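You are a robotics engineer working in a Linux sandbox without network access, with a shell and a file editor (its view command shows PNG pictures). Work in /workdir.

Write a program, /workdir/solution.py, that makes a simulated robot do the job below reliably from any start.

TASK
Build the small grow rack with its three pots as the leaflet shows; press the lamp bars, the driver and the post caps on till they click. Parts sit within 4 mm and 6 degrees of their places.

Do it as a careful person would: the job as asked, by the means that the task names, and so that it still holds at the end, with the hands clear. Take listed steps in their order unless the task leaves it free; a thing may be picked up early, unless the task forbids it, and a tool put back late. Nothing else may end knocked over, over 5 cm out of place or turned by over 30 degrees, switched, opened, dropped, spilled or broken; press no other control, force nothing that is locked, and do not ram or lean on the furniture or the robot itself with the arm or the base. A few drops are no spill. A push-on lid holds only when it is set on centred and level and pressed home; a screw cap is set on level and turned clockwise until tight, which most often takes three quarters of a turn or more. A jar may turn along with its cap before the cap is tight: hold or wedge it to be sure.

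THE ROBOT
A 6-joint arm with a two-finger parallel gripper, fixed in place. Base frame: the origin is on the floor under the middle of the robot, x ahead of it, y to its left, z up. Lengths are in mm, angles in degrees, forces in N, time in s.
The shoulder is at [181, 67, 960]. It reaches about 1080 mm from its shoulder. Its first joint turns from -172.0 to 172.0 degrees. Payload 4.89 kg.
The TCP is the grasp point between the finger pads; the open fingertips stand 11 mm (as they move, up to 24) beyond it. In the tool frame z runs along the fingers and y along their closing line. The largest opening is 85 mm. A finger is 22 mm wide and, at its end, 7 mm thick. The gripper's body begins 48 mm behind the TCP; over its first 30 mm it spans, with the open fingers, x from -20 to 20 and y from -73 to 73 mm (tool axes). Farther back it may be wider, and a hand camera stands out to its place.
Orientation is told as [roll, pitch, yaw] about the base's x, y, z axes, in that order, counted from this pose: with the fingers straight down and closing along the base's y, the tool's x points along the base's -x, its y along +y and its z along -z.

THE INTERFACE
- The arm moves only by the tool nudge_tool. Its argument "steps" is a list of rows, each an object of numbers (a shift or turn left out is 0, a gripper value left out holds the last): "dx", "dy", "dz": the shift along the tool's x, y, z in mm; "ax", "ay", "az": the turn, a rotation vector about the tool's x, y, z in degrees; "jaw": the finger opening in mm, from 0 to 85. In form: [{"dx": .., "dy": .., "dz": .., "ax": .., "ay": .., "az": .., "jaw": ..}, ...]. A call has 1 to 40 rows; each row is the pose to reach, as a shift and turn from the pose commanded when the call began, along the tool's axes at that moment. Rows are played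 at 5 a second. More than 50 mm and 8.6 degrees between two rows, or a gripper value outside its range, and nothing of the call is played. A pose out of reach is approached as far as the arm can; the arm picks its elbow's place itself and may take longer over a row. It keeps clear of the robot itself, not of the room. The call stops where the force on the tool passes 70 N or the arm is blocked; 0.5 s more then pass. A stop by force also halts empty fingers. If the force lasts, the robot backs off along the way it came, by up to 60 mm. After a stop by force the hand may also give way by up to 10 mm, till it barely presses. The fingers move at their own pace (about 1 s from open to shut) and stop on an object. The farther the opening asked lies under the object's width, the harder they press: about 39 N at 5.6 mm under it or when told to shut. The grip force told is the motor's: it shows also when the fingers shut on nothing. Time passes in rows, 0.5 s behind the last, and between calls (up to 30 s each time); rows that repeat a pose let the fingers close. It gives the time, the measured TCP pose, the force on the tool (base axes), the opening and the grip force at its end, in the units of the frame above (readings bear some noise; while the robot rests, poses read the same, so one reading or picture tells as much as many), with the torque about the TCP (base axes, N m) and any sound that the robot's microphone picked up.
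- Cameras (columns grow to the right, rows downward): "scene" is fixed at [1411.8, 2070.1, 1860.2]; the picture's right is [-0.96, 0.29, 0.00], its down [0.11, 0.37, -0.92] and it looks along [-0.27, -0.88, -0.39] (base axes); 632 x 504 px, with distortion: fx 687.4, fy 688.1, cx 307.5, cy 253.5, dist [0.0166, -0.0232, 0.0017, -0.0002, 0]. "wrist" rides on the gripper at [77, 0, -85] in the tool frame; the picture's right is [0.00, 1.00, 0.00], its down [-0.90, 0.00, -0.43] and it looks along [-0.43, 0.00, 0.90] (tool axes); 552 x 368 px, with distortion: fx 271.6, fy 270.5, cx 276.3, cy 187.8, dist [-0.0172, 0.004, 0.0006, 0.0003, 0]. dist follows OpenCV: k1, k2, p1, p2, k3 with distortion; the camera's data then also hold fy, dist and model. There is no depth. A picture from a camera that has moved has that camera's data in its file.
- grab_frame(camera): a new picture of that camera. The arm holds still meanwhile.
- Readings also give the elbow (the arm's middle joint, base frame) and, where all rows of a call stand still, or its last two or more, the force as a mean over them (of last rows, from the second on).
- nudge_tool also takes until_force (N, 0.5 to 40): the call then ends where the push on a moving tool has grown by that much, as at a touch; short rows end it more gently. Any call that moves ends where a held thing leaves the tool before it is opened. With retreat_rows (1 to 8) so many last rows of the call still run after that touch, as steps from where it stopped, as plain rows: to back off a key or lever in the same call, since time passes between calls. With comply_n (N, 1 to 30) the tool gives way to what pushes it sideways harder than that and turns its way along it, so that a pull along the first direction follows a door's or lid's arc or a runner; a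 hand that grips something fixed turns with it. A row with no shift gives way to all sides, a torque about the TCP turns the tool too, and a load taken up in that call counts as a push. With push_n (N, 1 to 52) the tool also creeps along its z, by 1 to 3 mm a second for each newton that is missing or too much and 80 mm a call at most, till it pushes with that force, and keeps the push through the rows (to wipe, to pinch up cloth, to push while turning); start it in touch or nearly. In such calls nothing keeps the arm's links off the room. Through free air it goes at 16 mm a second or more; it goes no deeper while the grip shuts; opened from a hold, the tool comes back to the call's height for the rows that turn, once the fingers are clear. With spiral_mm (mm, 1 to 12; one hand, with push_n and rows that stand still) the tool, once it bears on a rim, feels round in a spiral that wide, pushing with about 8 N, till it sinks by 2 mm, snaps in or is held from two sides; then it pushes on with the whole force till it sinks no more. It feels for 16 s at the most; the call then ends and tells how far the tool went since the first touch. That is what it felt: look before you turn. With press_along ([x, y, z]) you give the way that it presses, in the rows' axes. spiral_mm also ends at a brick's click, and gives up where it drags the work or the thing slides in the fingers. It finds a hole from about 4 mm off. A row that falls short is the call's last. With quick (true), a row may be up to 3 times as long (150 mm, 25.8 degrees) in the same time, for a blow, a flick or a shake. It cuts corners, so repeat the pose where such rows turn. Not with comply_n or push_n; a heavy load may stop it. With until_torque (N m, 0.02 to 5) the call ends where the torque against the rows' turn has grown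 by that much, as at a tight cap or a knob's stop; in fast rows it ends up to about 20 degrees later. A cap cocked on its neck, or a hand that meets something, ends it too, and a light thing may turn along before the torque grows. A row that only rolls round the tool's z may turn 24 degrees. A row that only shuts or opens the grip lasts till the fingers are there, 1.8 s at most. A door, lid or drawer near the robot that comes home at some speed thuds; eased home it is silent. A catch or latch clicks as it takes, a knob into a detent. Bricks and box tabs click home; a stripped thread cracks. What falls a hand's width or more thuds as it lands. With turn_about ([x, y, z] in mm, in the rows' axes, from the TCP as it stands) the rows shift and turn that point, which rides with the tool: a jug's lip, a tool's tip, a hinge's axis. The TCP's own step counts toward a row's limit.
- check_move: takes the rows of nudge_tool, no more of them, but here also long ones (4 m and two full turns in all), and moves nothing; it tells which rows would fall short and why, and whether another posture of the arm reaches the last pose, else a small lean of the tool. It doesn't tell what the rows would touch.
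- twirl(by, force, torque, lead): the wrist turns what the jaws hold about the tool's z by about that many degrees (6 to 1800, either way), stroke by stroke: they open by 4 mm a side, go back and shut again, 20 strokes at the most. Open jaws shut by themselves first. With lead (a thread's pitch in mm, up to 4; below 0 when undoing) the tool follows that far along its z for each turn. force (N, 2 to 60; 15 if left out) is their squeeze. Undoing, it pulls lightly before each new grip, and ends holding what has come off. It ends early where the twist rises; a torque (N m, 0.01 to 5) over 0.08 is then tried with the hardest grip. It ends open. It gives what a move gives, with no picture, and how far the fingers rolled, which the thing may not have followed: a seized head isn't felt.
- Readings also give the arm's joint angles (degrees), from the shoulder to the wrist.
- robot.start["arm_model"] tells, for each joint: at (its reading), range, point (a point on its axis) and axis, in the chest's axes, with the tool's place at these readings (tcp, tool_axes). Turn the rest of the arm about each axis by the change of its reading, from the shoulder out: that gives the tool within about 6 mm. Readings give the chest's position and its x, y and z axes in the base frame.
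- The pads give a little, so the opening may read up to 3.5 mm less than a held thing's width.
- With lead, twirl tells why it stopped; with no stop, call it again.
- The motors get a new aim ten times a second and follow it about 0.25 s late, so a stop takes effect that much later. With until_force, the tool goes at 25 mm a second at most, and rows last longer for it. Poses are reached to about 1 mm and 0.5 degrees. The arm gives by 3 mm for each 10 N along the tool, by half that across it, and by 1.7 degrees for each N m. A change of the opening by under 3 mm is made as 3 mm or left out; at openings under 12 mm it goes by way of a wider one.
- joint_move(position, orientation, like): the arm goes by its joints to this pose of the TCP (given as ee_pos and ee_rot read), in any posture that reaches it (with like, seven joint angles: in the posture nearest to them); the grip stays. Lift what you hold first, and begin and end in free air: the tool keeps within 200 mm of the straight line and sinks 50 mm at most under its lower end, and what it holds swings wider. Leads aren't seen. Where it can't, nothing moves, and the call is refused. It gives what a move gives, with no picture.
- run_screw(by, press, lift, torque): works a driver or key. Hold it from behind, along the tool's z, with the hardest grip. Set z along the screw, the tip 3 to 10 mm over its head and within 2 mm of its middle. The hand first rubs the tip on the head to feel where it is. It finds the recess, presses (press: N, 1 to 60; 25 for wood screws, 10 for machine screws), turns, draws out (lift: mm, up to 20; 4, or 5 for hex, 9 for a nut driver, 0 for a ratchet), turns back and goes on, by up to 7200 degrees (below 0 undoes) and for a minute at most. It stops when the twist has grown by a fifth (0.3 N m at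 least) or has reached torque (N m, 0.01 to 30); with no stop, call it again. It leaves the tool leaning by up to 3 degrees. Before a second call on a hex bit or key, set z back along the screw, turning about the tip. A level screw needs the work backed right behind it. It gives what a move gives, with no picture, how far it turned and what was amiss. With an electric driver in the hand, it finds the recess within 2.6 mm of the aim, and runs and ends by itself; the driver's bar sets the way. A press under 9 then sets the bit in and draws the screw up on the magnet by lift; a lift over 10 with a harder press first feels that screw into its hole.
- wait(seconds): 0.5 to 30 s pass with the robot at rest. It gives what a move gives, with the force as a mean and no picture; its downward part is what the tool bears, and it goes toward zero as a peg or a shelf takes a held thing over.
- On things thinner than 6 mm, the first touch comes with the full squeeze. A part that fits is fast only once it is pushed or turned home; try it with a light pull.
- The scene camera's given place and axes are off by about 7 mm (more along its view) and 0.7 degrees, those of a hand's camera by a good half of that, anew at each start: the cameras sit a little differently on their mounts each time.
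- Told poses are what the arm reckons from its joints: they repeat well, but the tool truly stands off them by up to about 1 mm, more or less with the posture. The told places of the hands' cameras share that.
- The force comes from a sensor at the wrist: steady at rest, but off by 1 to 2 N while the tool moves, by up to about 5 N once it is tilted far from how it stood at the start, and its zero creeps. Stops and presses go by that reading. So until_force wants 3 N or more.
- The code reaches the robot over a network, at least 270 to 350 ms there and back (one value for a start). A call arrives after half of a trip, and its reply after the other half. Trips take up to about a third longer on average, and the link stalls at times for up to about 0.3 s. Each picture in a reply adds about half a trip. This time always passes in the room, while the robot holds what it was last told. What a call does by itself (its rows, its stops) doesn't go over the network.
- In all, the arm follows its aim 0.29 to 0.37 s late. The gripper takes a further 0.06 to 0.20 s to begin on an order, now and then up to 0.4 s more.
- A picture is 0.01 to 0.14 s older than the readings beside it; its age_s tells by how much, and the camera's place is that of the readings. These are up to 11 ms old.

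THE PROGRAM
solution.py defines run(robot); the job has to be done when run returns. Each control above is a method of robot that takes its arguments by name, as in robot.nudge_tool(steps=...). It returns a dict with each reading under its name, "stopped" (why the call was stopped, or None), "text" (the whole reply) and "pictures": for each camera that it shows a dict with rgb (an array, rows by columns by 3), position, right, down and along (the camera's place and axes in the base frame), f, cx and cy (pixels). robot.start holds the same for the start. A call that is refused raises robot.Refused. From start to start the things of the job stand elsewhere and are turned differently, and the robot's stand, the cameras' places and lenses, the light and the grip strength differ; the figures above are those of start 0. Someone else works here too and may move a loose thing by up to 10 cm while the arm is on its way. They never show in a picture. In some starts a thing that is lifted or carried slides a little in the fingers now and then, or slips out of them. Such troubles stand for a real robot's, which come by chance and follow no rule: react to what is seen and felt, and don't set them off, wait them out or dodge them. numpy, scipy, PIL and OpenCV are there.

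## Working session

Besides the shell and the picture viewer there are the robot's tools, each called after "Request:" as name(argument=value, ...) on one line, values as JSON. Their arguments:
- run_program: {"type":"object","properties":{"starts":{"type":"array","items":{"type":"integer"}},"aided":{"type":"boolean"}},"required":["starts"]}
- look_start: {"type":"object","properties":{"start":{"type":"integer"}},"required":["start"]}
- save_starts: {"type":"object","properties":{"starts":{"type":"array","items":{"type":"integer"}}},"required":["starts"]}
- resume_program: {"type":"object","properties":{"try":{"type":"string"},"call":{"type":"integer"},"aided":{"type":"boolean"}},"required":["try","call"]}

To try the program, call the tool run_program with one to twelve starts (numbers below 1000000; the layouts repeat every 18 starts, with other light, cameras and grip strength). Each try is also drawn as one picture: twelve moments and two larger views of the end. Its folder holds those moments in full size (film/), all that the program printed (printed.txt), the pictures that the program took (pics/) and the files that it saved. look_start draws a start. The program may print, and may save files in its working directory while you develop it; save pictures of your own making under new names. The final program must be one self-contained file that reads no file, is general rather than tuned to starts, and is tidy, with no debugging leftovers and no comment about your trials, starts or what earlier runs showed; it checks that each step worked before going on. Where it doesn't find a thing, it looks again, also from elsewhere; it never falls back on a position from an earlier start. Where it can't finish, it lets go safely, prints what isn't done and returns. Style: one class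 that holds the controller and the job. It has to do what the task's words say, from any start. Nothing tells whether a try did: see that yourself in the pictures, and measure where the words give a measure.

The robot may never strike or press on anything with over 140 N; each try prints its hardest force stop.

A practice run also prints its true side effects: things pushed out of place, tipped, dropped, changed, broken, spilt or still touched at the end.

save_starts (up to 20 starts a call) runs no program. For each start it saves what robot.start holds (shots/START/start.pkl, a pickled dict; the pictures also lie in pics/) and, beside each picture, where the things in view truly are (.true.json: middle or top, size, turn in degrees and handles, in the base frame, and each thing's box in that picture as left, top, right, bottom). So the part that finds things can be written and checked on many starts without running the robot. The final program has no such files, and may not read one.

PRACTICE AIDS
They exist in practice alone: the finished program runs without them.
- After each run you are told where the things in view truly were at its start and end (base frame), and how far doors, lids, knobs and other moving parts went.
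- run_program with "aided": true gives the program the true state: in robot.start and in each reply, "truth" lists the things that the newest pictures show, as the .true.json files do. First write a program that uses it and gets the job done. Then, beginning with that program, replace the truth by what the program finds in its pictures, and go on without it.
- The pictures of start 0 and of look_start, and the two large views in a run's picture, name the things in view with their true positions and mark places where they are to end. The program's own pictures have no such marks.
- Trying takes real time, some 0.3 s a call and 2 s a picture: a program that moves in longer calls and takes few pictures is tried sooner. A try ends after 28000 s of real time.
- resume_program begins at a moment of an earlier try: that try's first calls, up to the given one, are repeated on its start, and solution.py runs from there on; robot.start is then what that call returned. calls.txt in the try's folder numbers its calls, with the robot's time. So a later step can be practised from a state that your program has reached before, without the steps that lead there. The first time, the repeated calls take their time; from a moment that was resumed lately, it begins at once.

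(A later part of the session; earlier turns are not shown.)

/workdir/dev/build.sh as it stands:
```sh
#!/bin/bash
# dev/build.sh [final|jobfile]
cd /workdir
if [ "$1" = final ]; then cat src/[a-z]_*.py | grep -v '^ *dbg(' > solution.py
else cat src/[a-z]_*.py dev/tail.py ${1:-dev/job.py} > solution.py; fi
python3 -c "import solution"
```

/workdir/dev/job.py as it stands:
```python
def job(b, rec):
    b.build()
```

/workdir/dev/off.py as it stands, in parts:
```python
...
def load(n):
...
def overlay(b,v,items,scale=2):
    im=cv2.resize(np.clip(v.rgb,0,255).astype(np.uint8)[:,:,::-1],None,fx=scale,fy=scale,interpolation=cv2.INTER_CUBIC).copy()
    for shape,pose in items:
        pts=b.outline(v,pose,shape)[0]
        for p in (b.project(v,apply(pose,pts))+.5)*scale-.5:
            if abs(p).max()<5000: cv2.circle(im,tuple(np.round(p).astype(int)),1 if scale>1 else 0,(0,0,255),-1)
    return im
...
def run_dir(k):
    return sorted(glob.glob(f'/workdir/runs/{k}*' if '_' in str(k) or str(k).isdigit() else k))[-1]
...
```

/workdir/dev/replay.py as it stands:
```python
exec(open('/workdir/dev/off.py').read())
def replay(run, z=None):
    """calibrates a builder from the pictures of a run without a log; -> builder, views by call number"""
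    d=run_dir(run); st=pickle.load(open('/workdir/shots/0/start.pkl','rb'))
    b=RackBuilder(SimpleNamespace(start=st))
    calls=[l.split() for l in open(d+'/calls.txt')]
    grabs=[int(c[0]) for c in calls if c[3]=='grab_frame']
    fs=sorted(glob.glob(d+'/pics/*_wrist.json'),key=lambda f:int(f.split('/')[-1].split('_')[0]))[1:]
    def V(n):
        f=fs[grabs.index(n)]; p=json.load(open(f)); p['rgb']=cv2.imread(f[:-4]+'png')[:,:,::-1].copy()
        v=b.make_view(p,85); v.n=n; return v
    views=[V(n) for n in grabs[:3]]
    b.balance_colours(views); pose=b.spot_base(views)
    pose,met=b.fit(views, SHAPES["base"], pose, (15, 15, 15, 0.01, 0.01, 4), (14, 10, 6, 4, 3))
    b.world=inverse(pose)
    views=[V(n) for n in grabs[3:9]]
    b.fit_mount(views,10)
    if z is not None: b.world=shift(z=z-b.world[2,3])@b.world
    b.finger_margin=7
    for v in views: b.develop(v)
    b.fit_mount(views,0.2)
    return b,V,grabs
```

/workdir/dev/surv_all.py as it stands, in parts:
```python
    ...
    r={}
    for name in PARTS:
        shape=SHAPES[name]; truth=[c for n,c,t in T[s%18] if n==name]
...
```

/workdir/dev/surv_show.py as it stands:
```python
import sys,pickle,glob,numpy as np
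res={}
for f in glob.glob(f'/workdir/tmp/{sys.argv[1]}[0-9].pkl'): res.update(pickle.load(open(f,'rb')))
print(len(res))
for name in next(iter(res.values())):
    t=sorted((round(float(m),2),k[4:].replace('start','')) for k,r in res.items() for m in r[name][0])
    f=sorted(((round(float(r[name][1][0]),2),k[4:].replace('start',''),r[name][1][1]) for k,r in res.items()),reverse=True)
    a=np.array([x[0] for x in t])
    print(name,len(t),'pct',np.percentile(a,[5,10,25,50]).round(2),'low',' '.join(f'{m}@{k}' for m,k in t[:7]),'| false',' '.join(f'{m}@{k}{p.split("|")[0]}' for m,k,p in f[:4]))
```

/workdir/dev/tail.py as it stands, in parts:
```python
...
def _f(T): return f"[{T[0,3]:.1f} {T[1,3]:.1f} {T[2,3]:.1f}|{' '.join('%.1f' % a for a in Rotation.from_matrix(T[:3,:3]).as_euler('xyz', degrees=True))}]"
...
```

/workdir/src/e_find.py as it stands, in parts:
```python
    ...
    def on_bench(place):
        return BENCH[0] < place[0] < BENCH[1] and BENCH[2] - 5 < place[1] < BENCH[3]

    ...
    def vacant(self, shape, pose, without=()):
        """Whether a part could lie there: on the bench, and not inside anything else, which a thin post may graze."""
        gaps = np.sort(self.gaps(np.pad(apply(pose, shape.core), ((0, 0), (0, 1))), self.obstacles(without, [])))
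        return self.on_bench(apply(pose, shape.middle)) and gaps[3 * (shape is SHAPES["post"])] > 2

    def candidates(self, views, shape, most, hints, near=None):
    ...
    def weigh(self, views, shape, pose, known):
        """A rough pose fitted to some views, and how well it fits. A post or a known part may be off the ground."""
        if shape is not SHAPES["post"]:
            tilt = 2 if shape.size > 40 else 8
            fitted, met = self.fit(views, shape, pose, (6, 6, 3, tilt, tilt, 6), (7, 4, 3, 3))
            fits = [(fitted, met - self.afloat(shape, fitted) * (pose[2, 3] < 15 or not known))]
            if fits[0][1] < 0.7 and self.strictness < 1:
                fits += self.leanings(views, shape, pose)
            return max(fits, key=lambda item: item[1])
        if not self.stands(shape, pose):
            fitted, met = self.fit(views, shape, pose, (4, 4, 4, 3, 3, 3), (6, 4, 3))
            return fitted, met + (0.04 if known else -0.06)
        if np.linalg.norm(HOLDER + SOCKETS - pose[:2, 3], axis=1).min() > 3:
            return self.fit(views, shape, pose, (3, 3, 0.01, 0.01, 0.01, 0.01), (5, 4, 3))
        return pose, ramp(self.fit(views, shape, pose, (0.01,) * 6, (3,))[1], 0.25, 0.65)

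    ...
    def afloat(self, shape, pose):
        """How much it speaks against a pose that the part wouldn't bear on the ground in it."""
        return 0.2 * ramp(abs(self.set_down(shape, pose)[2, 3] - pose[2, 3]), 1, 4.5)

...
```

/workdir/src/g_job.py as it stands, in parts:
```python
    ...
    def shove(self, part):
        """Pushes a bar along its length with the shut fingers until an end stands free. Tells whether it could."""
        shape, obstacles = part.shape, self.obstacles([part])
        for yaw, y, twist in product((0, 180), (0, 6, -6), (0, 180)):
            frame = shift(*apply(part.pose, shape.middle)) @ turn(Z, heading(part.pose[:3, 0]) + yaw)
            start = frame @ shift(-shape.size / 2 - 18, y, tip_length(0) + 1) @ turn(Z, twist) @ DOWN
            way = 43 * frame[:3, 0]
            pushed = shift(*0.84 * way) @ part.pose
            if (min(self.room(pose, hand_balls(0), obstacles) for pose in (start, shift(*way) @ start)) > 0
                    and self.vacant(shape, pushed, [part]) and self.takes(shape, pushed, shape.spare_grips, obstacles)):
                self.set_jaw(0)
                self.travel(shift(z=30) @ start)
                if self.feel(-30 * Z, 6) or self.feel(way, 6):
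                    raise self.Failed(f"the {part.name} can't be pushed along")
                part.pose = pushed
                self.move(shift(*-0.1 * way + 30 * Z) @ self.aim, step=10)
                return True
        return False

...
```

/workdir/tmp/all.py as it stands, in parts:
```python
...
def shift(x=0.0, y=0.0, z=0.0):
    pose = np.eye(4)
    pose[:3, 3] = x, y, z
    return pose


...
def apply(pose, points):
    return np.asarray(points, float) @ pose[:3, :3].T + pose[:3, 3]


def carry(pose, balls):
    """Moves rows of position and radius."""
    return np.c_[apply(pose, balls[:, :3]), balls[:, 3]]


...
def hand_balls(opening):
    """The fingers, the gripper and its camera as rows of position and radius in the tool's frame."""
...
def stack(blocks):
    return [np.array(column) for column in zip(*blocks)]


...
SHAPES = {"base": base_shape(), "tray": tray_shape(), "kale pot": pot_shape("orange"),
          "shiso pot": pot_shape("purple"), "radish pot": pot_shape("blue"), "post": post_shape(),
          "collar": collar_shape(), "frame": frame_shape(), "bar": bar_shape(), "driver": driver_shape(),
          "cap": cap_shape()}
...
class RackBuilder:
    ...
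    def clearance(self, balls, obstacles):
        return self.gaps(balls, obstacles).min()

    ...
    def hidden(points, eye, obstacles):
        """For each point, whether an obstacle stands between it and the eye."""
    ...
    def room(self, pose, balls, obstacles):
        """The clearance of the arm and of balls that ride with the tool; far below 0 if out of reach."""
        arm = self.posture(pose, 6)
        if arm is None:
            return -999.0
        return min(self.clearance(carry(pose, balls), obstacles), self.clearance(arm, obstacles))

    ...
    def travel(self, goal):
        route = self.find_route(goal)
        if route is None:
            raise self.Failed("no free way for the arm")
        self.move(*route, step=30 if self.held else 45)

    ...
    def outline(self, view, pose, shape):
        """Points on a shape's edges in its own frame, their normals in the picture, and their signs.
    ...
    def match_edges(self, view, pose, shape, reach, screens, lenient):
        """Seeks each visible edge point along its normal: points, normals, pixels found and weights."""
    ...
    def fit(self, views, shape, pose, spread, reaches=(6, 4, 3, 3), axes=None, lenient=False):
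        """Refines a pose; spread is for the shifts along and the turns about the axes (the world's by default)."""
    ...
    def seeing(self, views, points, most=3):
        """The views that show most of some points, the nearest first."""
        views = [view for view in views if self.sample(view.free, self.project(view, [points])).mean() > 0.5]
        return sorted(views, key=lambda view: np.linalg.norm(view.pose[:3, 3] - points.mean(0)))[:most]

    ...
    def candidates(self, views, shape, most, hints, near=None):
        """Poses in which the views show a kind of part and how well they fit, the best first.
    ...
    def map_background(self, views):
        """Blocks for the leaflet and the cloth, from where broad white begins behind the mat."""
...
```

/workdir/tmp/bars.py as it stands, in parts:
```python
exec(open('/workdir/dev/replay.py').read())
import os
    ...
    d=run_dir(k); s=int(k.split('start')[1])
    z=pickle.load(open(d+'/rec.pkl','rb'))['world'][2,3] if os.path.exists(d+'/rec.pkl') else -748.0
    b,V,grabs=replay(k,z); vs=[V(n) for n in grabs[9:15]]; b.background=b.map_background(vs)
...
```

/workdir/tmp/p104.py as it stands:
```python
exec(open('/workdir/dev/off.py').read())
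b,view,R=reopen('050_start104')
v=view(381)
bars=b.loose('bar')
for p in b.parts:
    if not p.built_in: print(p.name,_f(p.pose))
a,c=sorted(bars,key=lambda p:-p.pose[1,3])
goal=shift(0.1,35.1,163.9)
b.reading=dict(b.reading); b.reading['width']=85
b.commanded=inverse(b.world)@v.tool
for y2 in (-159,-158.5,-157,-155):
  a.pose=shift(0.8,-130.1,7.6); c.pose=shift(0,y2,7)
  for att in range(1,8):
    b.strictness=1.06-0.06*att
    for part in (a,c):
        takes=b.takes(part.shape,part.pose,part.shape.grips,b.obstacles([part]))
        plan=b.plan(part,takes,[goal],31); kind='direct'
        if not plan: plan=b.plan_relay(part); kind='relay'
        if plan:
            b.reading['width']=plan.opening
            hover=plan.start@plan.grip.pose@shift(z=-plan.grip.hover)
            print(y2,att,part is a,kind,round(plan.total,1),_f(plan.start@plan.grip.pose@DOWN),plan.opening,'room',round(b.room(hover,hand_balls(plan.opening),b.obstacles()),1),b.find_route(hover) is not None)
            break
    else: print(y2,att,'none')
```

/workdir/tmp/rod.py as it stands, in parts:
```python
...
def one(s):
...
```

View /workdir/tmp/a.png

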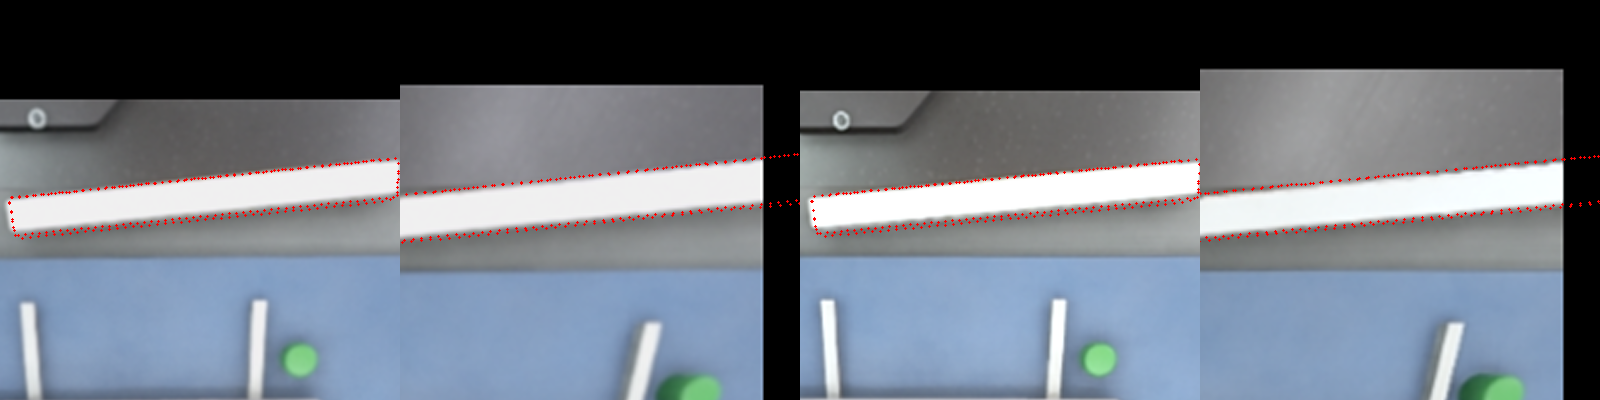

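```bash
cd /workdir; export OMP_NUM_THREADS=1 OPENBLAS_NUM_THREADS=1; cp -r src tmp/src_049; python3 - <<'E'
def sub(p,a,b):
    s=open(p).read(); assert s.count(a)==1,(p,a,s.count(a)); open(p,'w').write(s.replace(a,b))
sub('src/e_find.py','''        """Whether a part could lie there: on the bench, and not inside anything else, which a thin post may graze."""
        gaps = np.sort(self.gaps(np.pad(apply(pose, shape.core), ((0, 0), (0, 1))), self.obstacles(without, [])))
        return self.on_bench(apply(pose, shape.middle)) and gaps[3 * (shape is SHAPES["post"])] > 2
''','''        """Whether a part could lie there: on the bench, not in or right under anything, which a post may graze."""
        core, obstacles = apply(pose, shape.core), self.obstacles(without, [])
        gaps = np.sort(self.gaps(np.pad(core, ((0, 0), (0, 1))), obstacles))
        return (self.on_bench(apply(pose, shape.middle)) and gaps[3 * (shape is SHAPES["post"])] > 2
                and self.hidden(core, core + 20 * Z, obstacles).mean() < 0.7)
''')
sub('src/e_find.py','''            tilt = 2 if shape.size > 40 else 8
            fitted, met = self.fit(views, shape, pose, (6, 6, 3, tilt, tilt, 6), (7, 4, 3, 3))
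            fits = [(fitted, met - self.afloat(shape, fitted) * (pose[2, 3] < 15 or not known))]
            if fits[0][1] < 0.7 and self.strictness < 1:
''','''            tilt, fits = 2 if shape.size > 40 else 8, []
            for spread in ((6, 6, 3, tilt, tilt, 6), (6, 6, 0.3, 0.2, 0.2, 6)):
                fitted, met = self.fit(views, shape, pose, spread, (7, 4, 3, 3))
                fits.append((fitted, met - self.afloat(shape, fitted) * (pose[2, 3] < 15 or not known)))
            if max(met for _, met in fits) < 0.7 and self.strictness < 1:
''')
sub('src/g_job.py','''            if (min(self.room(pose, hand_balls(0), obstacles) for pose in (start, shift(*way) @ start)) > 0
                    and self.vacant''','''            path = [shift(*offset) @ start for offset in (30 * Z, 0 * Z, way, way + 30 * Z)]
            if (min(self.room(pose, hand_balls(0), obstacles) for pose in path) > 0
                    and self.vacant''')
sub('src/g_job.py','''                self.travel(shift(z=30) @ start)
''','''                self.travel(path[0])
''')
E
(time python3 dev/surv_all.py new 0 2 & python3 dev/surv_all.py new 1 2; wait) 2>&1 | tail -4; python3 dev/surv_show.py new
```

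```text
real	6m41.415s
user	6m22.364s
sys	0m1.199s
65
frame 65 pct [0.66 0.68 0.7  0.72] low 0.0@1 0.63@70 0.63@86 0.66@5 0.67@62 0.68@10 0.68@100 | false 0.71@1[-385.3 -21.5 -1.8 0.43@14[-411.3 -86.4 0.0 0.42@65[-406.8 -43.3 0.1 0.42@104[-410.1 -88.8 0.0
tray 65 pct [0.79 0.8  0.83 0.88] low 0.0@1 0.74@15 0.75@62 0.79@33 0.79@5 0.79@84 0.8@13 | false 0.78@1[384.8 -46.9 -0.2 0.7@54[509.1 -23.8 0.0 0.67@0[506.7 -24.1 0.0 0.66@60[429.3 -0.5 0.2
kale pot 65 pct [0.79 0.82 0.88 0.91] low 0.78@14 0.78@62 0.79@50 0.79@86 0.8@68 0.81@17 0.81@22 | false 0.28@1[282.6 -3.8 -0.0 0.0@92 0.0@9 0.0@88
shiso pot 65 pct [0.74 0.75 0.78 0.83] low 0.0@1 0.58@48 0.72@104 0.74@27 0.74@45 0.74@60 0.75@24 | false 0.89@1[284.8 -135.6 0.4 0.0@92 0.0@9 0.0@88
radish pot 65 pct [0.79 0.8  0.86 0.91] low 0.0@1 0.71@36 0.73@0 0.79@19 0.79@62 0.8@54 0.8@55 | false 0.93@1[285.1 -45.5 0.3 0.0@92 0.0@9 0.0@88
bar 130 pct [0.68 0.72 0.81 0.87] low 0.0@1 0.0@1 0.61@24 0.61@60 0.62@5 0.65@92 0.68@56 | false 0.96@1[0.1 -185.4 7.6 0.66@56[220.3 139.9 -8.0 0.61@54[274.3 191.0 -4.2 0.58@92[190.6 139.0 -8.0
driver 65 pct [0.94 0.96 0.99 1.  ] low 0.0@1 0.89@62 0.93@33 0.94@44 0.95@15 0.95@17 0.96@3 | false 1.0@1[209.7 69.5 -0.6 0.41@44[180.9 24.1 30.0 0.4@71[199.3 59.7 30.5 0.4@3[198.1 15.8 30.4
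collar 260 pct [0.79 0.82 0.84 0.89] low 0.0@1 0.0@1 0.66@48 0.71@48 0.77@100 0.77@102 0.77@62 | false 0.93@1[204.0 -200.5 0.2 0.77@46[654.3 207.3 7.1 0.63@60[-720.7 107.4 14.6 0.61@47[-303.7 155.6 6.3
cap 20 pct [0.72 0.86 0.92 0.94] low 0.71@47 0.72@65 0.88@7 0.89@47 0.91@60 0.92@43 0.92@71 | false 1.0@6[159.5 104.7 -0.5 1.0@44[-203.6 97.3 0.3 1.0@24[160.0 105.8 4.4 0.99@88[-241.9 -201.3 0.5
post 260 pct [0.94 1.   1.   1.  ] low 0.86@48 0.86@64 0.87@57 0.87@61 0.89@104 0.89@19 0.91@21 | false 0.8@65[-138.8 67.7 5.9 0.78@49[-646.6 113.7 -2.5 0.78@44[-138.6 66.7 5.2 0.77@51[237.9 173.7 3.7
```

```bash
cd /workdir; export OMP_NUM_THREADS=1 OPENBLAS_NUM_THREADS=1; cat > tmp/bars2.py <<'E'
exec(open('/workdir/dev/replay.py').read())
import os
ims=[]
for k in ('033_start56','033_start54'):
    d=run_dir(k); s=int(k.split('start')[1])
    z=pickle.load(open(d+'/rec.pkl','rb'))['world'][2,3]
    b,V,grabs=replay(k,z); vs=[V(n) for n in grabs[9:15]]; b.background=b.map_background(vs)
    shape=SHAPES['bar']
    p,m=[(p,m) for p,m in b.candidates(vs,shape,24,[]) if p[1,3]>100][0]
    views=b.seeing(vs,apply(p,shape.core)); print(_f(p),m,[v.n for v in views],[len(b.match_edges(v,p,shape,3,b.obstacles([],[]),False)[0]) for v in views],[len(b.outline(v,p,shape)[0]) for v in views])
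    print([(round(q[0][0,3]),round(q[0][1,3]-q[1][1])) for q in b.background[1::3]])
    ims+=[overlay(b,v,[(shape,p)],1) for v in views[:1]]
cv2.imwrite('tmp/a.png',np.hstack(ims))
E
python3 tmp/bars2.py 2>&1 | grep -v Gimbal
```

```text
[189.1 139.5 -8.0|0.0 -0.0 -0.3] 0.6169957834686493 [27] [105] [192]
[(-300, 310), (-260, 186), (-220, 174), (-180, 174), (-140, 210), (-100, 194), (-60, 198), (20, 142), (60, 142), (100, 146), (140, 146), (180, 146), (220, 146), (260, 146), (300, 150), (340, 150), (380, 150), (420, 186)]
Traceback (most recent call last):
  File "/workdir/tmp/bars2.py", line 5, in <module>
    d=run_dir(k); s=int(k.split('start')[1])
  File "<string>", line 54, in run_dir
IndexError: list index out of range
```

View /workdir/tmp/a.png

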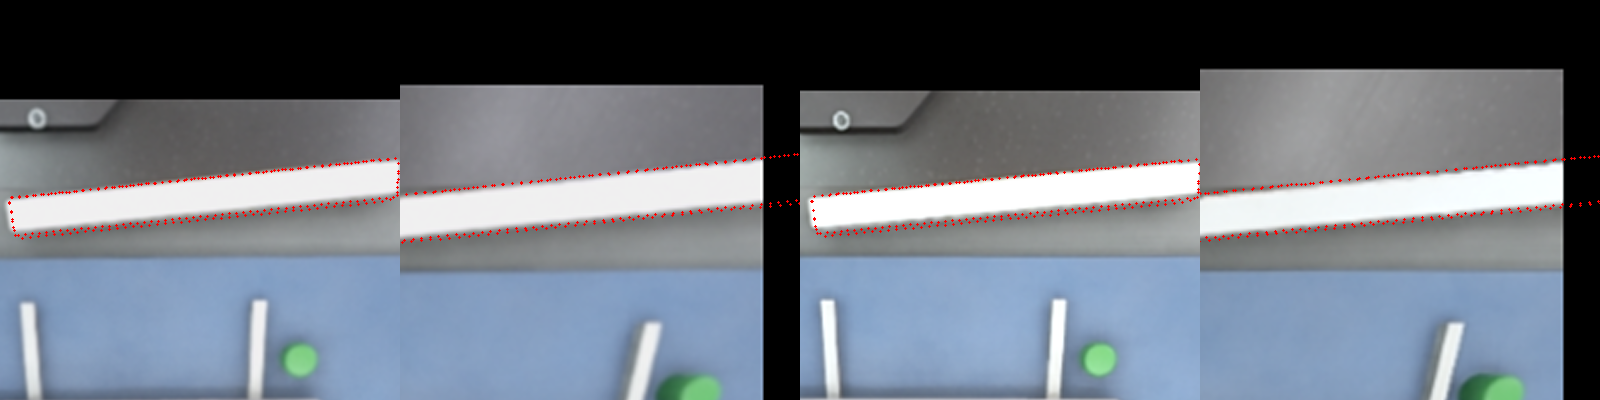

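```bash
cd /workdir; export OMP_NUM_THREADS=1 OPENBLAS_NUM_THREADS=1; python3 - <<'E'
def sub(p,a,b):
    s=open(p).read(); assert s.count(a)==1,(p,a,s.count(a)); open(p,'w').write(s.replace(a,b))
sub('src/e_find.py','''        """Whether a part could lie there: on the bench, not in or right under anything, which a post may graze."""
''','''        """Whether a part could lie there: on the bench, and neither in nor right under anything else.

        A thin post may graze things; a bar must stand clear of the leaflet, whose white edge looks like one.
        """
        if shape is SHAPES["bar"] and self.clearance(carry(pose, shape.skin), stack(self.background)) < 5:
            return False
''')
E
sed -i 's/for name in PARTS:/for name in (sys.argv[4].split(",") if len(sys.argv)>4 else PARTS):/' dev/surv_all.py
(python3 dev/surv_all.py nb 0 2 frame,bar & python3 dev/surv_all.py nb 1 2 frame,bar; wait) 2>&1 | tail -4; python3 dev/surv_show.py nb; python3 tmp/p104.py | head -3
```

```text
65
frame 65 pct [0.66 0.68 0.7  0.72] low 0.0@1 0.63@70 0.63@86 0.66@5 0.67@62 0.68@10 0.68@100 | false 0.71@1[-385.3 -21.5 -1.8 0.43@14[-411.3 -86.4 0.0 0.42@65[-406.8 -43.3 0.1 0.42@104[-410.1 -88.8 0.0
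bar 130 pct [0.68 0.72 0.81 0.87] low 0.0@1 0.0@1 0.61@24 0.61@60 0.62@5 0.65@92 0.68@56 | false 0.96@1[0.1 -185.4 7.6 0.54@6[253.2 147.9 -5.2 0.5@55[-416.0 -186.4 0.2 0.49@28[292.3 205.1 2.0
bar [2.0 -130.1 9.3|2.0 -0.6 0.2]
bar [-3.7 -167.3 10.5|0.7 -0.2 0.3]
driver [197.2 56.3 29.4|62.5 89.0 62.0]
```

```bash
cd /workdir; ls -d runs/*_start1; dev/build.sh
```

```text
runs/002_start1
runs/006_start1
runs/020_start1
runs/035_start1
```

Request:
run_program(starts=[106,107,108,109,110,111,112,113,114,115,116,117])

```text
start 106: the program ran to its end; ended at 1397 s after 574 calls; force stops 0; side effects: none; picture: runs/051_start106/film.png
truly, at the start (base frame, mm): drip tray middle [307.0, -642.0, 757.0], turned -162.0 degrees; kale pot middle [480.0, -542.0, 780.0], turned -136.0 degrees; shiso pot middle [318.0, -410.0, 780.0], turned -135.0 degrees; radish pot middle [382.0, -474.0, 780.0], turned -132.0 degrees; chrome post middle [675.0, -60.0, 835.0], turned -135.0 degrees; tapered collar middle [222.0, -402.0, 758.0], turned -111.0 degrees; chrome post middle [721.0, -106.0, 835.0], turned -135.0 degrees; tapered collar middle [364.0, -330.0, 758.0], turned -3.0 degrees; chrome post middle [767.0, -152.0, 835.0], turned -135.0 degrees; tapered collar middle [426.0, -409.0, 758.0], turned -135.0 degrees; chrome post middle [813.0, -198.0, 835.0], turned -135.0 degrees; tapered collar middle [468.0, -451.0, 758.0], turned -135.0 degrees; lamp frame middle [916.0, -37.0, 760.0], turned -42.0 degrees; lamp bar middle [523.0, -212.0, 763.0], turned -135.0 degrees; lamp bar middle [484.0, -173.0, 763.0], turned -135.0 degrees; clip-on driver middle [537.0, -499.0, 762.0], turned 132.0 degrees
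truly, at the end (base frame, mm): drip tray middle [615.0, -305.0, 782.0], turned -135.0 degrees; kale pot middle [667.0, -253.0, 808.0], turned -135.0 degrees; shiso pot middle [614.0, -305.0, 808.0], turned -46.0 degrees; radish pot middle [562.0, -356.0, 808.0], turned -45.0 degrees; chrome post middle [667.0, -165.0, 841.0], turned -135.0 degrees; tapered collar middle [667.0, -165.0, 901.0], turned -111.0 degrees; chrome post middle [476.0, -356.0, 841.0], turned -135.0 degrees; chrome post middle [754.0, -253.0, 841.0], turned -135.0 degrees; tapered collar middle [476.0, -356.0, 901.0], turned -119.0 degrees; chrome post middle [564.0, -444.0, 841.0], turned -135.0 degrees; lamp frame middle [615.0, -304.0, 906.0], turned 45.0 degrees; lamp bar middle [641.0, -330.0, 920.0], turned -135.0 degrees; lamp bar middle [590.0, -279.0, 920.0], turned -135.0 degrees; clip-on driver middle [615.0, -304.0, 926.0], turned 45.0 degrees; post cap middle [564.0, -443.0, 926.0], turned -106.0 degrees; post cap middle [754.0, -252.0, 926.0], turned 90.0 degrees
Trying again: the shiso pot isn't where it was seen.
Trying again: stopped in row 4: the held thing left the tool.
The rack is built.

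start 107: the program ran to its end; ended at 1258 s after 528 calls; force stops 0; side effects: none; picture: runs/051_start107/film.png
truly, at the start (base frame, mm): drip tray middle [344.0, -646.0, 758.0], turned 141.0 degrees; kale pot middle [470.0, -599.0, 780.0], turned 22.0 degrees; shiso pot middle [334.0, -407.0, 780.0], turned -140.0 degrees; radish pot middle [417.0, -509.0, 780.0], turned -132.0 degrees; chrome post middle [711.0, -96.0, 835.0], turned -135.0 degrees; tapered collar middle [376.0, -359.0, 758.0], turned -135.0 degrees; chrome post middle [757.0, -142.0, 835.0], turned -135.0 degrees; tapered collar middle [419.0, -402.0, 758.0], turned -135.0 degrees; chrome post middle [803.0, -188.0, 835.0], turned -135.0 degrees; chrome post middle [848.0, -234.0, 835.0], turned -135.0 degrees; tapered collar middle [503.0, -487.0, 758.0], turned -135.0 degrees; lamp frame middle [859.0, -60.0, 760.0], turned -45.0 degrees; lamp bar middle [559.0, -248.0, 763.0], turned -135.0 degrees; lamp bar middle [448.0, -202.0, 748.0], turned -136.0 degrees; clip-on driver middle [568.0, -561.0, 762.0], turned 19.0 degrees; post cap middle [452.0, -361.0, 756.0], turned -135.0 degrees
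truly, at the end (base frame, mm): drip tray middle [652.0, -340.0, 782.0], turned -135.0 degrees; kale pot middle [704.0, -288.0, 808.0], turned 45.0 degrees; shiso pot middle [652.0, -340.0, 808.0], turned -45.0 degrees; radish pot middle [600.0, -392.0, 808.0], turned -45.0 degrees; chrome post middle [702.0, -200.0, 841.0], turned -135.0 degrees; chrome post middle [511.0, -391.0, 841.0], turned -135.0 degrees; tapered collar middle [511.0, -391.0, 901.0], turned -133.0 degrees; chrome post middle [790.0, -288.0, 841.0], turned -135.0 degrees; tapered collar middle [703.0, -200.0, 901.0], turned 82.0 degrees; chrome post middle [599.0, -479.0, 841.0], turned -135.0 degrees; lamp frame middle [651.0, -339.0, 906.0], turned -135.0 degrees; lamp bar middle [676.0, -365.0, 920.0], turned 45.0 degrees; lamp bar middle [625.0, -314.0, 920.0], turned 45.0 degrees; clip-on driver middle [651.0, -339.0, 926.0], turned 45.0 degrees; post cap middle [790.0, -287.0, 926.0], turned 50.0 degrees; post cap middle [511.0, -391.0, 926.0], turned -136.0 degrees
Trying again: the collar isn't where it was seen.
The rack is built.

start 108: the program ran to its end; ended at 1302 s after 543 calls; force stops 0; side effects: none; picture: runs/051_start108/film.png
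truly, at the start (base frame, mm): drip tray middle [437.0, -655.0, 756.0], turned -125.0 degrees; kale pot middle [622.0, -573.0, 780.0], turned -138.0 degrees; shiso pot middle [495.0, -446.0, 780.0], turned -135.0 degrees; radish pot middle [452.0, -393.0, 780.0], turned -44.0 degrees; chrome post middle [852.0, -96.0, 835.0], turned -135.0 degrees; tapered collar middle [479.0, -337.0, 758.0], turned 85.0 degrees; chrome post middle [898.0, -142.0, 835.0], turned -135.0 degrees; tapered collar middle [560.0, -402.0, 758.0], turned -135.0 degrees; chrome post middle [944.0, -188.0, 835.0], turned -135.0 degrees; tapered collar middle [616.0, -442.0, 758.0], turned 63.0 degrees; chrome post middle [990.0, -234.0, 835.0], turned -135.0 degrees; tapered collar middle [518.0, -509.0, 758.0], turned -110.0 degrees; lamp frame middle [1059.0, -31.0, 760.0], turned 71.0 degrees; lamp bar middle [700.0, -248.0, 763.0], turned -135.0 degrees; lamp bar middle [671.0, -127.0, 754.0], turned 53.0 degrees; clip-on driver middle [693.0, -538.0, 762.0], turned -45.0 degrees
truly, at the end (base frame, mm): drip tray middle [793.0, -339.0, 782.0], turned 45.0 degrees; kale pot middle [845.0, -287.0, 808.0], turned -135.0 degrees; shiso pot middle [794.0, -338.0, 808.0], turned 135.0 degrees; radish pot middle [742.0, -392.0, 808.0], turned -135.0 degrees; chrome post middle [844.0, -200.0, 841.0], turned -135.0 degrees; chrome post middle [653.0, -391.0, 841.0], turned -134.0 degrees; tapered collar middle [653.0, -391.0, 901.0], turned -137.0 degrees; chrome post middle [931.0, -288.0, 841.0], turned -135.0 degrees; chrome post middle [740.0, -479.0, 841.0], turned -165.0 degrees; tapered collar middle [844.0, -200.0, 901.0], turned -109.0 degrees; lamp frame middle [792.0, -339.0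, 906.0], turned 45.0 degrees; lamp bar middle [817.0, -365.0, 920.0], turned 45.0 degrees; lamp bar middle [767.0, -314.0, 920.0], turned 45.0 degrees; clip-on driver middle [792.0, -339.0, 926.0], turned -135.0 degrees; post cap middle [740.0, -479.0, 926.0], turned -31.0 degrees; post cap middle [932.0, -287.0, 926.0], turned 19.0 degrees
The rack is built.

start 109: the program ran to its end; ended at 1272 s after 520 calls; force stops 0; side effects: none; picture: runs/051_start109/film.png
truly, at the start (base frame, mm): drip tray middle [376.0, -544.0, 758.0], turned 93.0 degrees; kale pot middle [516.0, -467.0, 780.0], turned -138.0 degrees; shiso pot middle [378.0, -320.0, 780.0], turned -12.0 degrees; radish pot middle [439.0, -385.0, 780.0], turned 98.0 degrees; chrome post middle [746.0, 11.0, 835.0], turned -135.0 degrees; tapered collar middle [312.0, -388.0, 758.0], turned 126.0 degrees; chrome post middle [792.0, -35.0, 835.0], turned -135.0 degrees; tapered collar middle [290.0, -344.0, 758.0], turned -47.0 degrees; chrome post middle [838.0, -81.0, 835.0], turned -135.0 degrees; tapered collar middle [496.0, -338.0, 758.0], turned -135.0 degrees; chrome post middle [884.0, -127.0, 835.0], turned -135.0 degrees; tapered collar middle [539.0, -380.0, 758.0], turned -135.0 degrees; lamp frame middle [943.0, 129.0, 760.0], turned 171.0 degrees; lamp bar middle [578.0, -144.0, 763.0], turned 42.0 degrees; lamp bar middle [581.0, 10.0, 748.0], turned 49.0 degrees; clip-on driver middle [608.0, -430.0, 762.0], turned -70.0 degrees
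truly, at the end (base frame, mm): drip tray middle [685.0, -235.0, 782.0], turned -135.0 degrees; kale pot middle [737.0, -183.0, 808.0], turned -135.0 degrees; shiso pot middle [685.0, -235.0, 808.0], turned 45.0 degrees; radish pot middle [633.0, -286.0, 808.0], turned -135.0 degrees; chrome post middle [738.0, -94.0, 841.0], turned -135.0 degrees; chrome post middle [546.0, -285.0, 841.0], turned -135.0 degrees; tapered collar middle [738.0, -94.0, 901.0], turned -47.0 degrees; chrome post middle [825.0, -182.0, 841.0], turned -135.0 degrees; tapered collar middle [546.0, -285.0, 901.0], turned -119.0 degrees; chrome post middle [634.0, -373.0, 841.0], turned -135.0 degrees; lamp frame middle [685.0, -233.0, 906.0], turned -135.0 degrees; lamp bar middle [711.0, -258.0, 920.0], turned 45.0 degrees; lamp bar middle [660.0, -207.0, 920.0], turned -135.0 degrees; clip-on driver middle [685.0, -233.0, 926.0], turned -135.0 degrees; post cap middle [634.0, -372.0, 926.0], turned -144.0 degrees; post cap middle [825.0, -182.0, 926.0], turned 68.0 degrees
Trying again: the kale pot isn't where it was seen.
The rack is built.

start 110: the program ran to its end; ended at 1346 s after 529 calls; force stops 0; side effects: none; picture: runs/051_start110/film.png
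truly, at the start (base frame, mm): drip tray middle [276.0, -690.0, 756.0], turned -31.0 degrees; kale pot middle [443.0, -634.0, 780.0], turned 136.0 degrees; shiso pot middle [327.0, -499.0, 780.0], turned 55.0 degrees; radish pot middle [382.0, -544.0, 780.0], turned -132.0 degrees; chrome post middle [675.0, -131.0, 835.0], turned -135.0 degrees; tapered collar middle [274.0, -543.0, 758.0], turned 137.0 degrees; chrome post middle [721.0, -177.0, 835.0], turned -135.0 degrees; tapered collar middle [396.0, -380.0, 758.0], turned 136.0 degrees; chrome post middle [767.0, -223.0, 835.0], turned -135.0 degrees; tapered collar middle [219.0, -499.0, 758.0], turned -63.0 degrees; chrome post middle [813.0, -269.0, 835.0], turned -135.0 degrees; tapered collar middle [468.0, -522.0, 758.0], turned -135.0 degrees; lamp frame middle [890.0, -44.0, 760.0], turned 172.0 degrees; lamp bar middle [523.0, -283.0, 763.0], turned -135.0 degrees; lamp bar middle [458.0, -170.0, 750.0], turned 50.0 degrees; clip-on driver middle [516.0, -573.0, 762.0], turned -45.0 degrees
truly, at the end (base frame, mm): drip tray middle [615.0, -376.0, 782.0], turned 45.0 degrees; kale pot middle [667.0, -324.0, 808.0], turned 135.0 degrees; shiso pot middle [614.0, -375.0, 808.0], turned 135.0 degrees; radish pot middle [562.0, -427.0, 808.0], turned -45.0 degrees; chrome post middle [667.0, -236.0, 841.0], turned -135.0 degrees; chrome post middle [476.0, -427.0, 841.0], turned -135.0 degrees; tapered collar middle [476.0, -427.0, 901.0], turned 135.0 degrees; chrome post middle [755.0, -323.0, 841.0], turned -135.0 degrees; tapered collar middle [667.0, -236.0, 901.0], turned -64.0 degrees; chrome post middle [564.0, -514.0, 841.0], turned -135.0 degrees; lamp frame middle [616.0, -375.0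, 906.0], turned 45.0 degrees; lamp bar middle [641.0, -400.0, 920.0], turned 45.0 degrees; lamp bar middle [590.0, -349.0, 920.0], turned -135.0 degrees; clip-on driver middle [616.0, -375.0, 926.0], turned -135.0 degrees; post cap middle [476.0, -427.0, 926.0], turned -25.0 degrees; post cap middle [755.0, -323.0, 926.0], turned -50.0 degrees
The rack is built.

start 111: the program ran to its end; ended at 1230 s after 521 calls; force stops 0; side effects: none; picture: runs/051_start111/film.png
truly, at the start (base frame, mm): drip tray middle [363.0, -557.0, 756.0], turned -36.0 degrees; kale pot middle [528.0, -507.0, 780.0], turned 86.0 degrees; shiso pot middle [309.0, -366.0, 780.0], turned 159.0 degrees; radish pot middle [452.0, -385.0, 780.0], turned -137.0 degrees; chrome post middle [746.0, 10.0, 835.0], turned -135.0 degrees; tapered collar middle [411.0, -253.0, 758.0], turned -135.0 degrees; chrome post middle [792.0, -36.0, 835.0], turned -135.0 degrees; tapered collar middle [445.0, -224.0, 758.0], turned 59.0 degrees; chrome post middle [838.0, -81.0, 835.0], turned -135.0 degrees; tapered collar middle [496.0, -338.0, 758.0], turned -135.0 degrees; chrome post middle [884.0, -127.0, 835.0], turned -135.0 degrees; tapered collar middle [385.0, -347.0, 758.0], turned 24.0 degrees; lamp frame middle [940.0, 119.0, 760.0], turned 13.0 degrees; lamp bar middle [594.0, -142.0, 763.0], turned -135.0 degrees; lamp bar middle [555.0, -103.0, 763.0], turned -135.0 degrees; clip-on driver middle [573.0, -422.0, 762.0], turned 30.0 degrees
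truly, at the end (base frame, mm): drip tray middle [687.0, -234.0, 782.0], turned 45.0 degrees; kale pot middle [739.0, -182.0, 808.0], turned 45.0 degrees; shiso pot middle [687.0, -234.0, 808.0], turned -135.0 degrees; radish pot middle [636.0, -286.0, 808.0], turned -46.0 degrees; chrome post middle [738.0, -94.0, 841.0], turned -134.0 degrees; chrome post middle [547.0, -285.0, 841.0], turned -137.0 degrees; tapered collar middle [547.0, -285.0, 901.0], turned 27.0 degrees; chrome post middle [825.0, -182.0, 841.0], turned -135.0 degrees; chrome post middle [634.0, -373.0, 841.0], turned -136.0 degrees; tapered collar middle [738.0, -94.0, 902.0], turned 24.0 degrees; lamp frame middle [686.0, -233.0, 906.0], turned -135.0 degrees; lamp bar middle [711.0, -259.0, 920.0], turned -135.0 degrees; lamp bar middle [660.0, -208.0, 920.0], turned -135.0 degrees; clip-on driver middle [686.0, -233.0, 926.0], turned 45.0 degrees; post cap middle [546.0, -285.0, 926.0], turned -30.0 degrees; post cap middle [738.0, -93.0, 926.0], turned 151.0 degrees
The rack is built.

start 112: the program ran to its end; ended at 1363 s after 531 calls; force stops 0; side effects: none; picture: runs/051_start112/film.png
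truly, at the start (base frame, mm): drip tray middle [464.0, -673.0, 758.0], turned 105.0 degrees; kale pot middle [587.0, -608.0, 780.0], turned -138.0 degrees; shiso pot middle [436.0, -470.0, 780.0], turned 40.0 degrees; radish pot middle [538.0, -547.0, 780.0], turned 106.0 degrees; chrome post middle [817.0, -131.0, 835.0], turned -135.0 degrees; tapered collar middle [482.0, -395.0, 758.0], turned -135.0 degrees; chrome post middle [863.0, -177.0, 835.0], turned -135.0 degrees; tapered collar middle [538.0, -434.0, 758.0], turned 55.0 degrees; chrome post middle [909.0, -223.0, 835.0], turned -135.0 degrees; tapered collar middle [567.0, -480.0, 758.0], turned -135.0 degrees; chrome post middle [955.0, -269.0, 835.0], turned -135.0 degrees; tapered collar middle [609.0, -522.0, 758.0], turned -135.0 degrees; lamp frame middle [1022.0, -22.0, 760.0], turned 134.0 degrees; lamp bar middle [665.0, -283.0, 763.0], turned -135.0 degrees; lamp bar middle [626.0, -244.0, 763.0], turned -135.0 degrees; clip-on driver middle [657.0, -573.0, 762.0], turned -45.0 degrees
truly, at the end (base frame, mm): drip tray middle [756.0, -375.0, 782.0], turned -135.0 degrees; kale pot middle [807.0, -323.0, 808.0], turned -135.0 degrees; shiso pot middle [754.0, -375.0, 808.0], turned -45.0 degrees; radish pot middle [704.0, -427.0, 808.0], turned 45.0 degrees; chrome post middle [808.0, -236.0, 841.0], turned -135.0 degrees; tapered collar middle [808.0, -236.0, 901.0], turned -140.0 degrees; chrome post middle [617.0, -427.0, 841.0], turned -135.0 degrees; chrome post middle [896.0, -324.0, 841.0], turned -136.0 degrees; tapered collar middle [617.0, -427.0, 901.0], turned -116.0 degrees; chrome post middle [705.0, -515.0, 841.0], turned -135.0 degrees; lamp frame middle [757.0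, -375.0, 906.0], turned -135.0 degrees; lamp bar middle [782.0, -401.0, 920.0], turned 45.0 degrees; lamp bar middle [731.0, -350.0, 920.0], turned 45.0 degrees; clip-on driver middle [757.0, -375.0, 926.0], turned -135.0 degrees; post cap middle [896.0, -324.0, 926.0], turned 94.0 degrees; post cap middle [617.0, -427.0, 926.0], turned -133.0 degrees
Trying again: the fingers met something on their way to the collar.
The rack is built.

start 113: the program ran to its end; ended at 1377 s after 554 calls; force stops 0; side effects: none; picture: runs/051_start113/film.png
truly, at the start (base frame, mm): drip tray middle [340.0, -549.0, 756.0], turned -21.0 degrees; kale pot middle [532.0, -487.0, 780.0], turned 178.0 degrees; shiso pot middle [389.0, -339.0, 780.0], turned -135.0 degrees; radish pot middle [452.0, -403.0, 780.0], turned -132.0 degrees; chrome post middle [746.0, 10.0, 835.0], turned -135.0 degrees; tapered collar middle [411.0, -253.0, 758.0], turned -135.0 degrees; chrome post middle [792.0, -36.0, 835.0], turned -135.0 degrees; tapered collar middle [454.0, -296.0, 758.0], turned -135.0 degrees; chrome post middle [838.0, -81.0, 835.0], turned -135.0 degrees; tapered collar middle [496.0, -338.0, 758.0], turned -135.0 degrees; chrome post middle [884.0, -127.0, 835.0], turned -135.0 degrees; tapered collar middle [524.0, -376.0, 758.0], turned -70.0 degrees; lamp frame middle [908.0, 97.0, 760.0], turned 47.0 degrees; lamp bar middle [594.0, -142.0, 763.0], turned -135.0 degrees; lamp bar middle [444.0, -114.0, 750.0], turned 46.0 degrees; clip-on driver middle [587.0, -431.0, 762.0], turned -45.0 degrees
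truly, at the end (base frame, mm): drip tray middle [686.0, -234.0, 782.0], turned 45.0 degrees; kale pot middle [737.0, -182.0, 808.0], turned 135.0 degrees; shiso pot middle [684.0, -234.0, 808.0], turned 136.0 degrees; radish pot middle [633.0, -285.0, 808.0], turned 135.0 degrees; chrome post middle [737.0, -95.0, 841.0], turned -135.0 degrees; tapered collar middle [738.0, -95.0, 901.0], turned -137.0 degrees; chrome post middle [547.0, -285.0, 841.0], turned -135.0 degrees; chrome post middle [825.0, -182.0, 841.0], turned -135.0 degrees; tapered collar middle [546.0, -285.0, 901.0], turned -120.0 degrees; chrome post middle [634.0, -373.0, 841.0], turned -135.0 degrees; lamp frame middle [686.0, -233.0, 906.0], turned 45.0 degrees; lamp bar middle [711.0, -259.0, 920.0], turned -135.0 degrees; lamp bar middle [660.0, -208.0, 920.0], turned -135.0 degrees; clip-on driver middle [686.0, -233.0, 926.0], turned -135.0 degrees; post cap middle [547.0, -285.0, 926.0], turned -91.0 degrees; post cap middle [737.0, -95.0, 926.0], turned -18.0 degrees
Trying again: the kale pot isn't where it was seen.
The rack is built.

start 114: the program ran to its end; ended at 1531 s after 606 calls; force stops 0; side effects: none; picture: runs/051_start114/film.png
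truly, at the start (base frame, mm): drip tray middle [263.0, -628.0, 758.0], turned -47.0 degrees; kale pot middle [376.0, -600.0, 780.0], turned -151.0 degrees; shiso pot middle [248.0, -397.0, 780.0], turned -65.0 degrees; radish pot middle [327.0, -472.0, 780.0], turned -41.0 degrees; chrome post middle [640.0, -96.0, 835.0], turned -135.0 degrees; tapered collar middle [311.0, -325.0, 758.0], turned -27.0 degrees; chrome post middle [686.0, -142.0, 835.0], turned -135.0 degrees; tapered collar middle [187.0, -433.0, 758.0], turned -152.0 degrees; chrome post middle [732.0, -188.0, 835.0], turned -135.0 degrees; chrome post middle [778.0, -234.0, 835.0], turned -135.0 degrees; tapered collar middle [286.0, -518.0, 758.0], turned -135.0 degrees; lamp frame middle [816.0, 22.0, 760.0], turned -74.0 degrees; lamp bar middle [488.0, -248.0, 763.0], turned -135.0 degrees; lamp bar middle [454.0, -116.0, 750.0], turned -136.0 degrees; clip-on driver middle [481.0, -538.0, 762.0], turned -45.0 degrees; post cap middle [601.0, -142.0, 756.0], turned -135.0 degrees
truly, at the end (base frame, mm): drip tray middle [580.0, -338.0, 782.0], turned 45.0 degrees; kale pot middle [631.0, -285.0, 808.0], turned -135.0 degrees; shiso pot middle [579.0, -337.0, 808.0], turned -134.0 degrees; radish pot middle [528.0, -390.0, 808.0], turned -135.0 degrees; chrome post middle [632.0, -200.0, 841.0], turned -135.0 degrees; tapered collar middle [441.0, -391.0, 901.0], turned -26.0 degrees; chrome post middle [441.0, -391.0, 841.0], turned -135.0 degrees; tapered collar middle [632.0, -200.0, 901.0], turned -151.0 degrees; chrome post middle [719.0, -288.0, 841.0], turned -135.0 degrees; chrome post middle [528.0, -479.0, 841.0], turned -135.0 degrees; lamp frame middle [580.0, -339.0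, 906.0], turned 45.0 degrees; lamp bar middle [605.0, -365.0, 920.0], turned -135.0 degrees; lamp bar middle [555.0, -314.0, 920.0], turned 45.0 degrees; clip-on driver middle [580.0, -339.0, 926.0], turned -135.0 degrees; post cap middle [441.0, -391.0, 926.0], turned -29.0 degrees; post cap middle [632.0, -200.0, 926.0], turned 13.0 degrees
Trying again: the shiso pot isn't where it was seen.
The rack is built.

start 115: the program ran to its end; ended at 1408 s after 551 calls; force stops 0; side effects: none; picture: runs/051_start115/film.png
truly, at the start (base frame, mm): drip tray middle [373.0, -700.0, 757.0], turned 52.0 degrees; kale pot middle [544.0, -610.0, 780.0], turned -129.0 degrees; shiso pot middle [389.0, -481.0, 780.0], turned -135.0 degrees; radish pot middle [453.0, -544.0, 780.0], turned -132.0 degrees; chrome post middle [746.0, -131.0, 835.0], turned -135.0 degrees; tapered collar middle [286.0, -559.0, 758.0], turned 37.0 degrees; chrome post middle [792.0, -177.0, 835.0], turned -135.0 degrees; tapered collar middle [348.0, -574.0, 758.0], turned -171.0 degrees; chrome post middle [838.0, -223.0, 835.0], turned -135.0 degrees; tapered collar middle [496.0, -479.0, 758.0], turned -135.0 degrees; chrome post middle [884.0, -269.0, 835.0], turned -135.0 degrees; tapered collar middle [524.0, -518.0, 758.0], turned 81.0 degrees; lamp frame middle [929.0, -30.0, 760.0], turned 151.0 degrees; lamp bar middle [594.0, -283.0, 763.0], turned -135.0 degrees; lamp bar middle [555.0, -244.0, 763.0], turned -135.0 degrees; clip-on driver middle [587.0, -573.0, 762.0], turned -45.0 degrees
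truly, at the end (base frame, mm): drip tray middle [687.0, -375.0, 782.0], turned -135.0 degrees; kale pot middle [738.0, -323.0, 808.0], turned -135.0 degrees; shiso pot middle [686.0, -376.0, 808.0], turned -45.0 degrees; radish pot middle [635.0, -427.0, 808.0], turned -45.0 degrees; chrome post middle [738.0, -236.0, 841.0], turned -135.0 degrees; tapered collar middle [738.0, -236.0, 901.0], turned 36.0 degrees; chrome post middle [547.0, -426.0, 841.0], turned -135.0 degrees; chrome post middle [825.0, -323.0, 841.0], turned -135.0 degrees; tapered collar middle [547.0, -426.0, 901.0], turned -121.0 degrees; chrome post middle [634.0, -514.0, 841.0], turned -135.0 degrees; lamp frame middle [686.0, -374.0, 906.0], turned 45.0 degrees; lamp bar middle [712.0, -400.0, 920.0], turned 45.0 degrees; lamp bar middle [661.0, -349.0, 920.0], turned 45.0 degrees; clip-on driver middle [686.0, -374.0, 926.0], turned -135.0 degrees; post cap middle [738.0, -236.0, 926.0], turned -79.0 degrees; post cap middle [825.0, -323.0, 926.0], turned -166.0 degrees
Trying again: the kale pot isn't where it was seen.
The rack is built.

start 116: the program ran to its end; ended at 1374 s after 568 calls; force stops 0; side effects: none; picture: runs/051_start116/film.png
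truly, at the start (base frame, mm): drip tray middle [363.0, -626.0, 756.0], turned -44.0 degrees; kale pot middle [534.0, -559.0, 780.0], turned 118.0 degrees; shiso pot middle [333.0, -363.0, 780.0], turned -82.0 degrees; radish pot middle [424.0, -436.0, 780.0], turned 33.0 degrees; chrome post middle [746.0, -60.0, 835.0], turned -135.0 degrees; tapered collar middle [412.0, -324.0, 758.0], turned -135.0 degrees; chrome post middle [792.0, -106.0, 835.0], turned -135.0 degrees; tapered collar middle [454.0, -366.0, 758.0], turned -135.0 degrees; chrome post middle [838.0, -152.0, 835.0], turned -135.0 degrees; tapered collar middle [496.0, -409.0, 758.0], turned -135.0 degrees; chrome post middle [884.0, -198.0, 835.0], turned -135.0 degrees; tapered collar middle [539.0, -451.0, 758.0], turned -135.0 degrees; lamp frame middle [889.0, -33.0, 760.0], turned 141.0 degrees; lamp bar middle [594.0, -212.0, 763.0], turned -135.0 degrees; lamp bar middle [555.0, -173.0, 763.0], turned -135.0 degrees; clip-on driver middle [591.0, -485.0, 762.0], turned -155.0 degrees
truly, at the end (base frame, mm): drip tray middle [686.0, -305.0, 782.0], turned 45.0 degrees; kale pot middle [737.0, -253.0, 808.0], turned 135.0 degrees; shiso pot middle [685.0, -305.0, 808.0], turned 45.0 degrees; radish pot middle [634.0, -356.0, 808.0], turned 135.0 degrees; chrome post middle [738.0, -165.0, 841.0], turned -124.0 degrees; tapered collar middle [738.0, -165.0, 901.0], turned -135.0 degrees; chrome post middle [546.0, -356.0, 841.0], turned -135.0 degrees; chrome post middle [825.0, -253.0, 841.0], turned -135.0 degrees; tapered collar middle [546.0, -356.0, 901.0], turned -119.0 degrees; chrome post middle [634.0, -444.0, 841.0], turned -135.0 degrees; lamp frame middle [686.0, -304.0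, 906.0], turned -135.0 degrees; lamp bar middle [711.0, -329.0, 920.0], turned -135.0 degrees; lamp bar middle [660.0, -278.0, 920.0], turned -135.0 degrees; clip-on driver middle [686.0, -304.0, 926.0], turned -135.0 degrees; post cap middle [738.0, -165.0, 926.0], turned -167.0 degrees; post cap middle [546.0, -356.0, 926.0], turned -138.0 degrees
Trying again: stopped in row 4: the held thing left the tool.
The rack is built.

start 117: the program ran to its end; ended at 1273 s after 532 calls; force stops 0; side effects: none; picture: runs/051_start117/film.png
truly, at the start (base frame, mm): drip tray middle [477.0, -610.0, 758.0], turned -21.0 degrees; kale pot middle [638.0, -581.0, 780.0], turned -63.0 degrees; shiso pot middle [461.0, -397.0, 780.0], turned 23.0 degrees; radish pot middle [557.0, -491.0, 780.0], turned -112.0 degrees; chrome post middle [852.0, -95.0, 835.0], turned -135.0 degrees; tapered collar middle [494.0, -322.0, 758.0], turned -120.0 degrees; chrome post middle [898.0, -141.0, 835.0], turned -135.0 degrees; tapered collar middle [525.0, -366.0, 758.0], turned 92.0 degrees; chrome post middle [944.0, -187.0, 835.0], turned -135.0 degrees; tapered collar middle [602.0, -444.0, 758.0], turned -135.0 degrees; chrome post middle [990.0, -233.0, 835.0], turned -135.0 degrees; tapered collar middle [645.0, -486.0, 758.0], turned -135.0 degrees; lamp frame middle [1010.0, 3.0, 760.0], turned 114.0 degrees; lamp bar middle [700.0, -247.0, 763.0], turned -135.0 degrees; lamp bar middle [630.0, -231.0, 763.0], turned 35.0 degrees; clip-on driver middle [693.0, -537.0, 762.0], turned -45.0 degrees
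truly, at the end (base frame, mm): drip tray middle [792.0, -339.0, 782.0], turned 45.0 degrees; kale pot middle [844.0, -287.0, 808.0], turned -45.0 degrees; shiso pot middle [792.0, -340.0, 808.0], turned -45.0 degrees; radish pot middle [740.0, -391.0, 808.0], turned 135.0 degrees; chrome post middle [844.0, -200.0, 841.0], turned -136.0 degrees; tapered collar middle [843.0, -201.0, 901.0], turned -117.0 degrees; chrome post middle [653.0, -391.0, 841.0], turned -135.0 degrees; chrome post middle [932.0, -288.0, 841.0], turned -136.0 degrees; tapered collar middle [653.0, -391.0, 901.0], turned -120.0 degrees; chrome post middle [740.0, -479.0, 841.0], turned -165.0 degrees; lamp frame middle [792.0, -339.0, 906.0], turned 45.0 degrees; lamp bar middle [817.0, -365.0, 920.0], turned -135.0 degrees; lamp bar middle [766.0, -314.0, 920.0], turned -135.0 degrees; clip-on driver middle [792.0, -339.0, 926.0], turned -135.0 degrees; post cap middle [740.0, -479.0, 926.0], turned -105.0 degrees; post cap middle [932.0, -288.0, 926.0], turned 164.0 degrees
Trying again: stopped in row 4: the held thing left the tool.
The rack is built.
```

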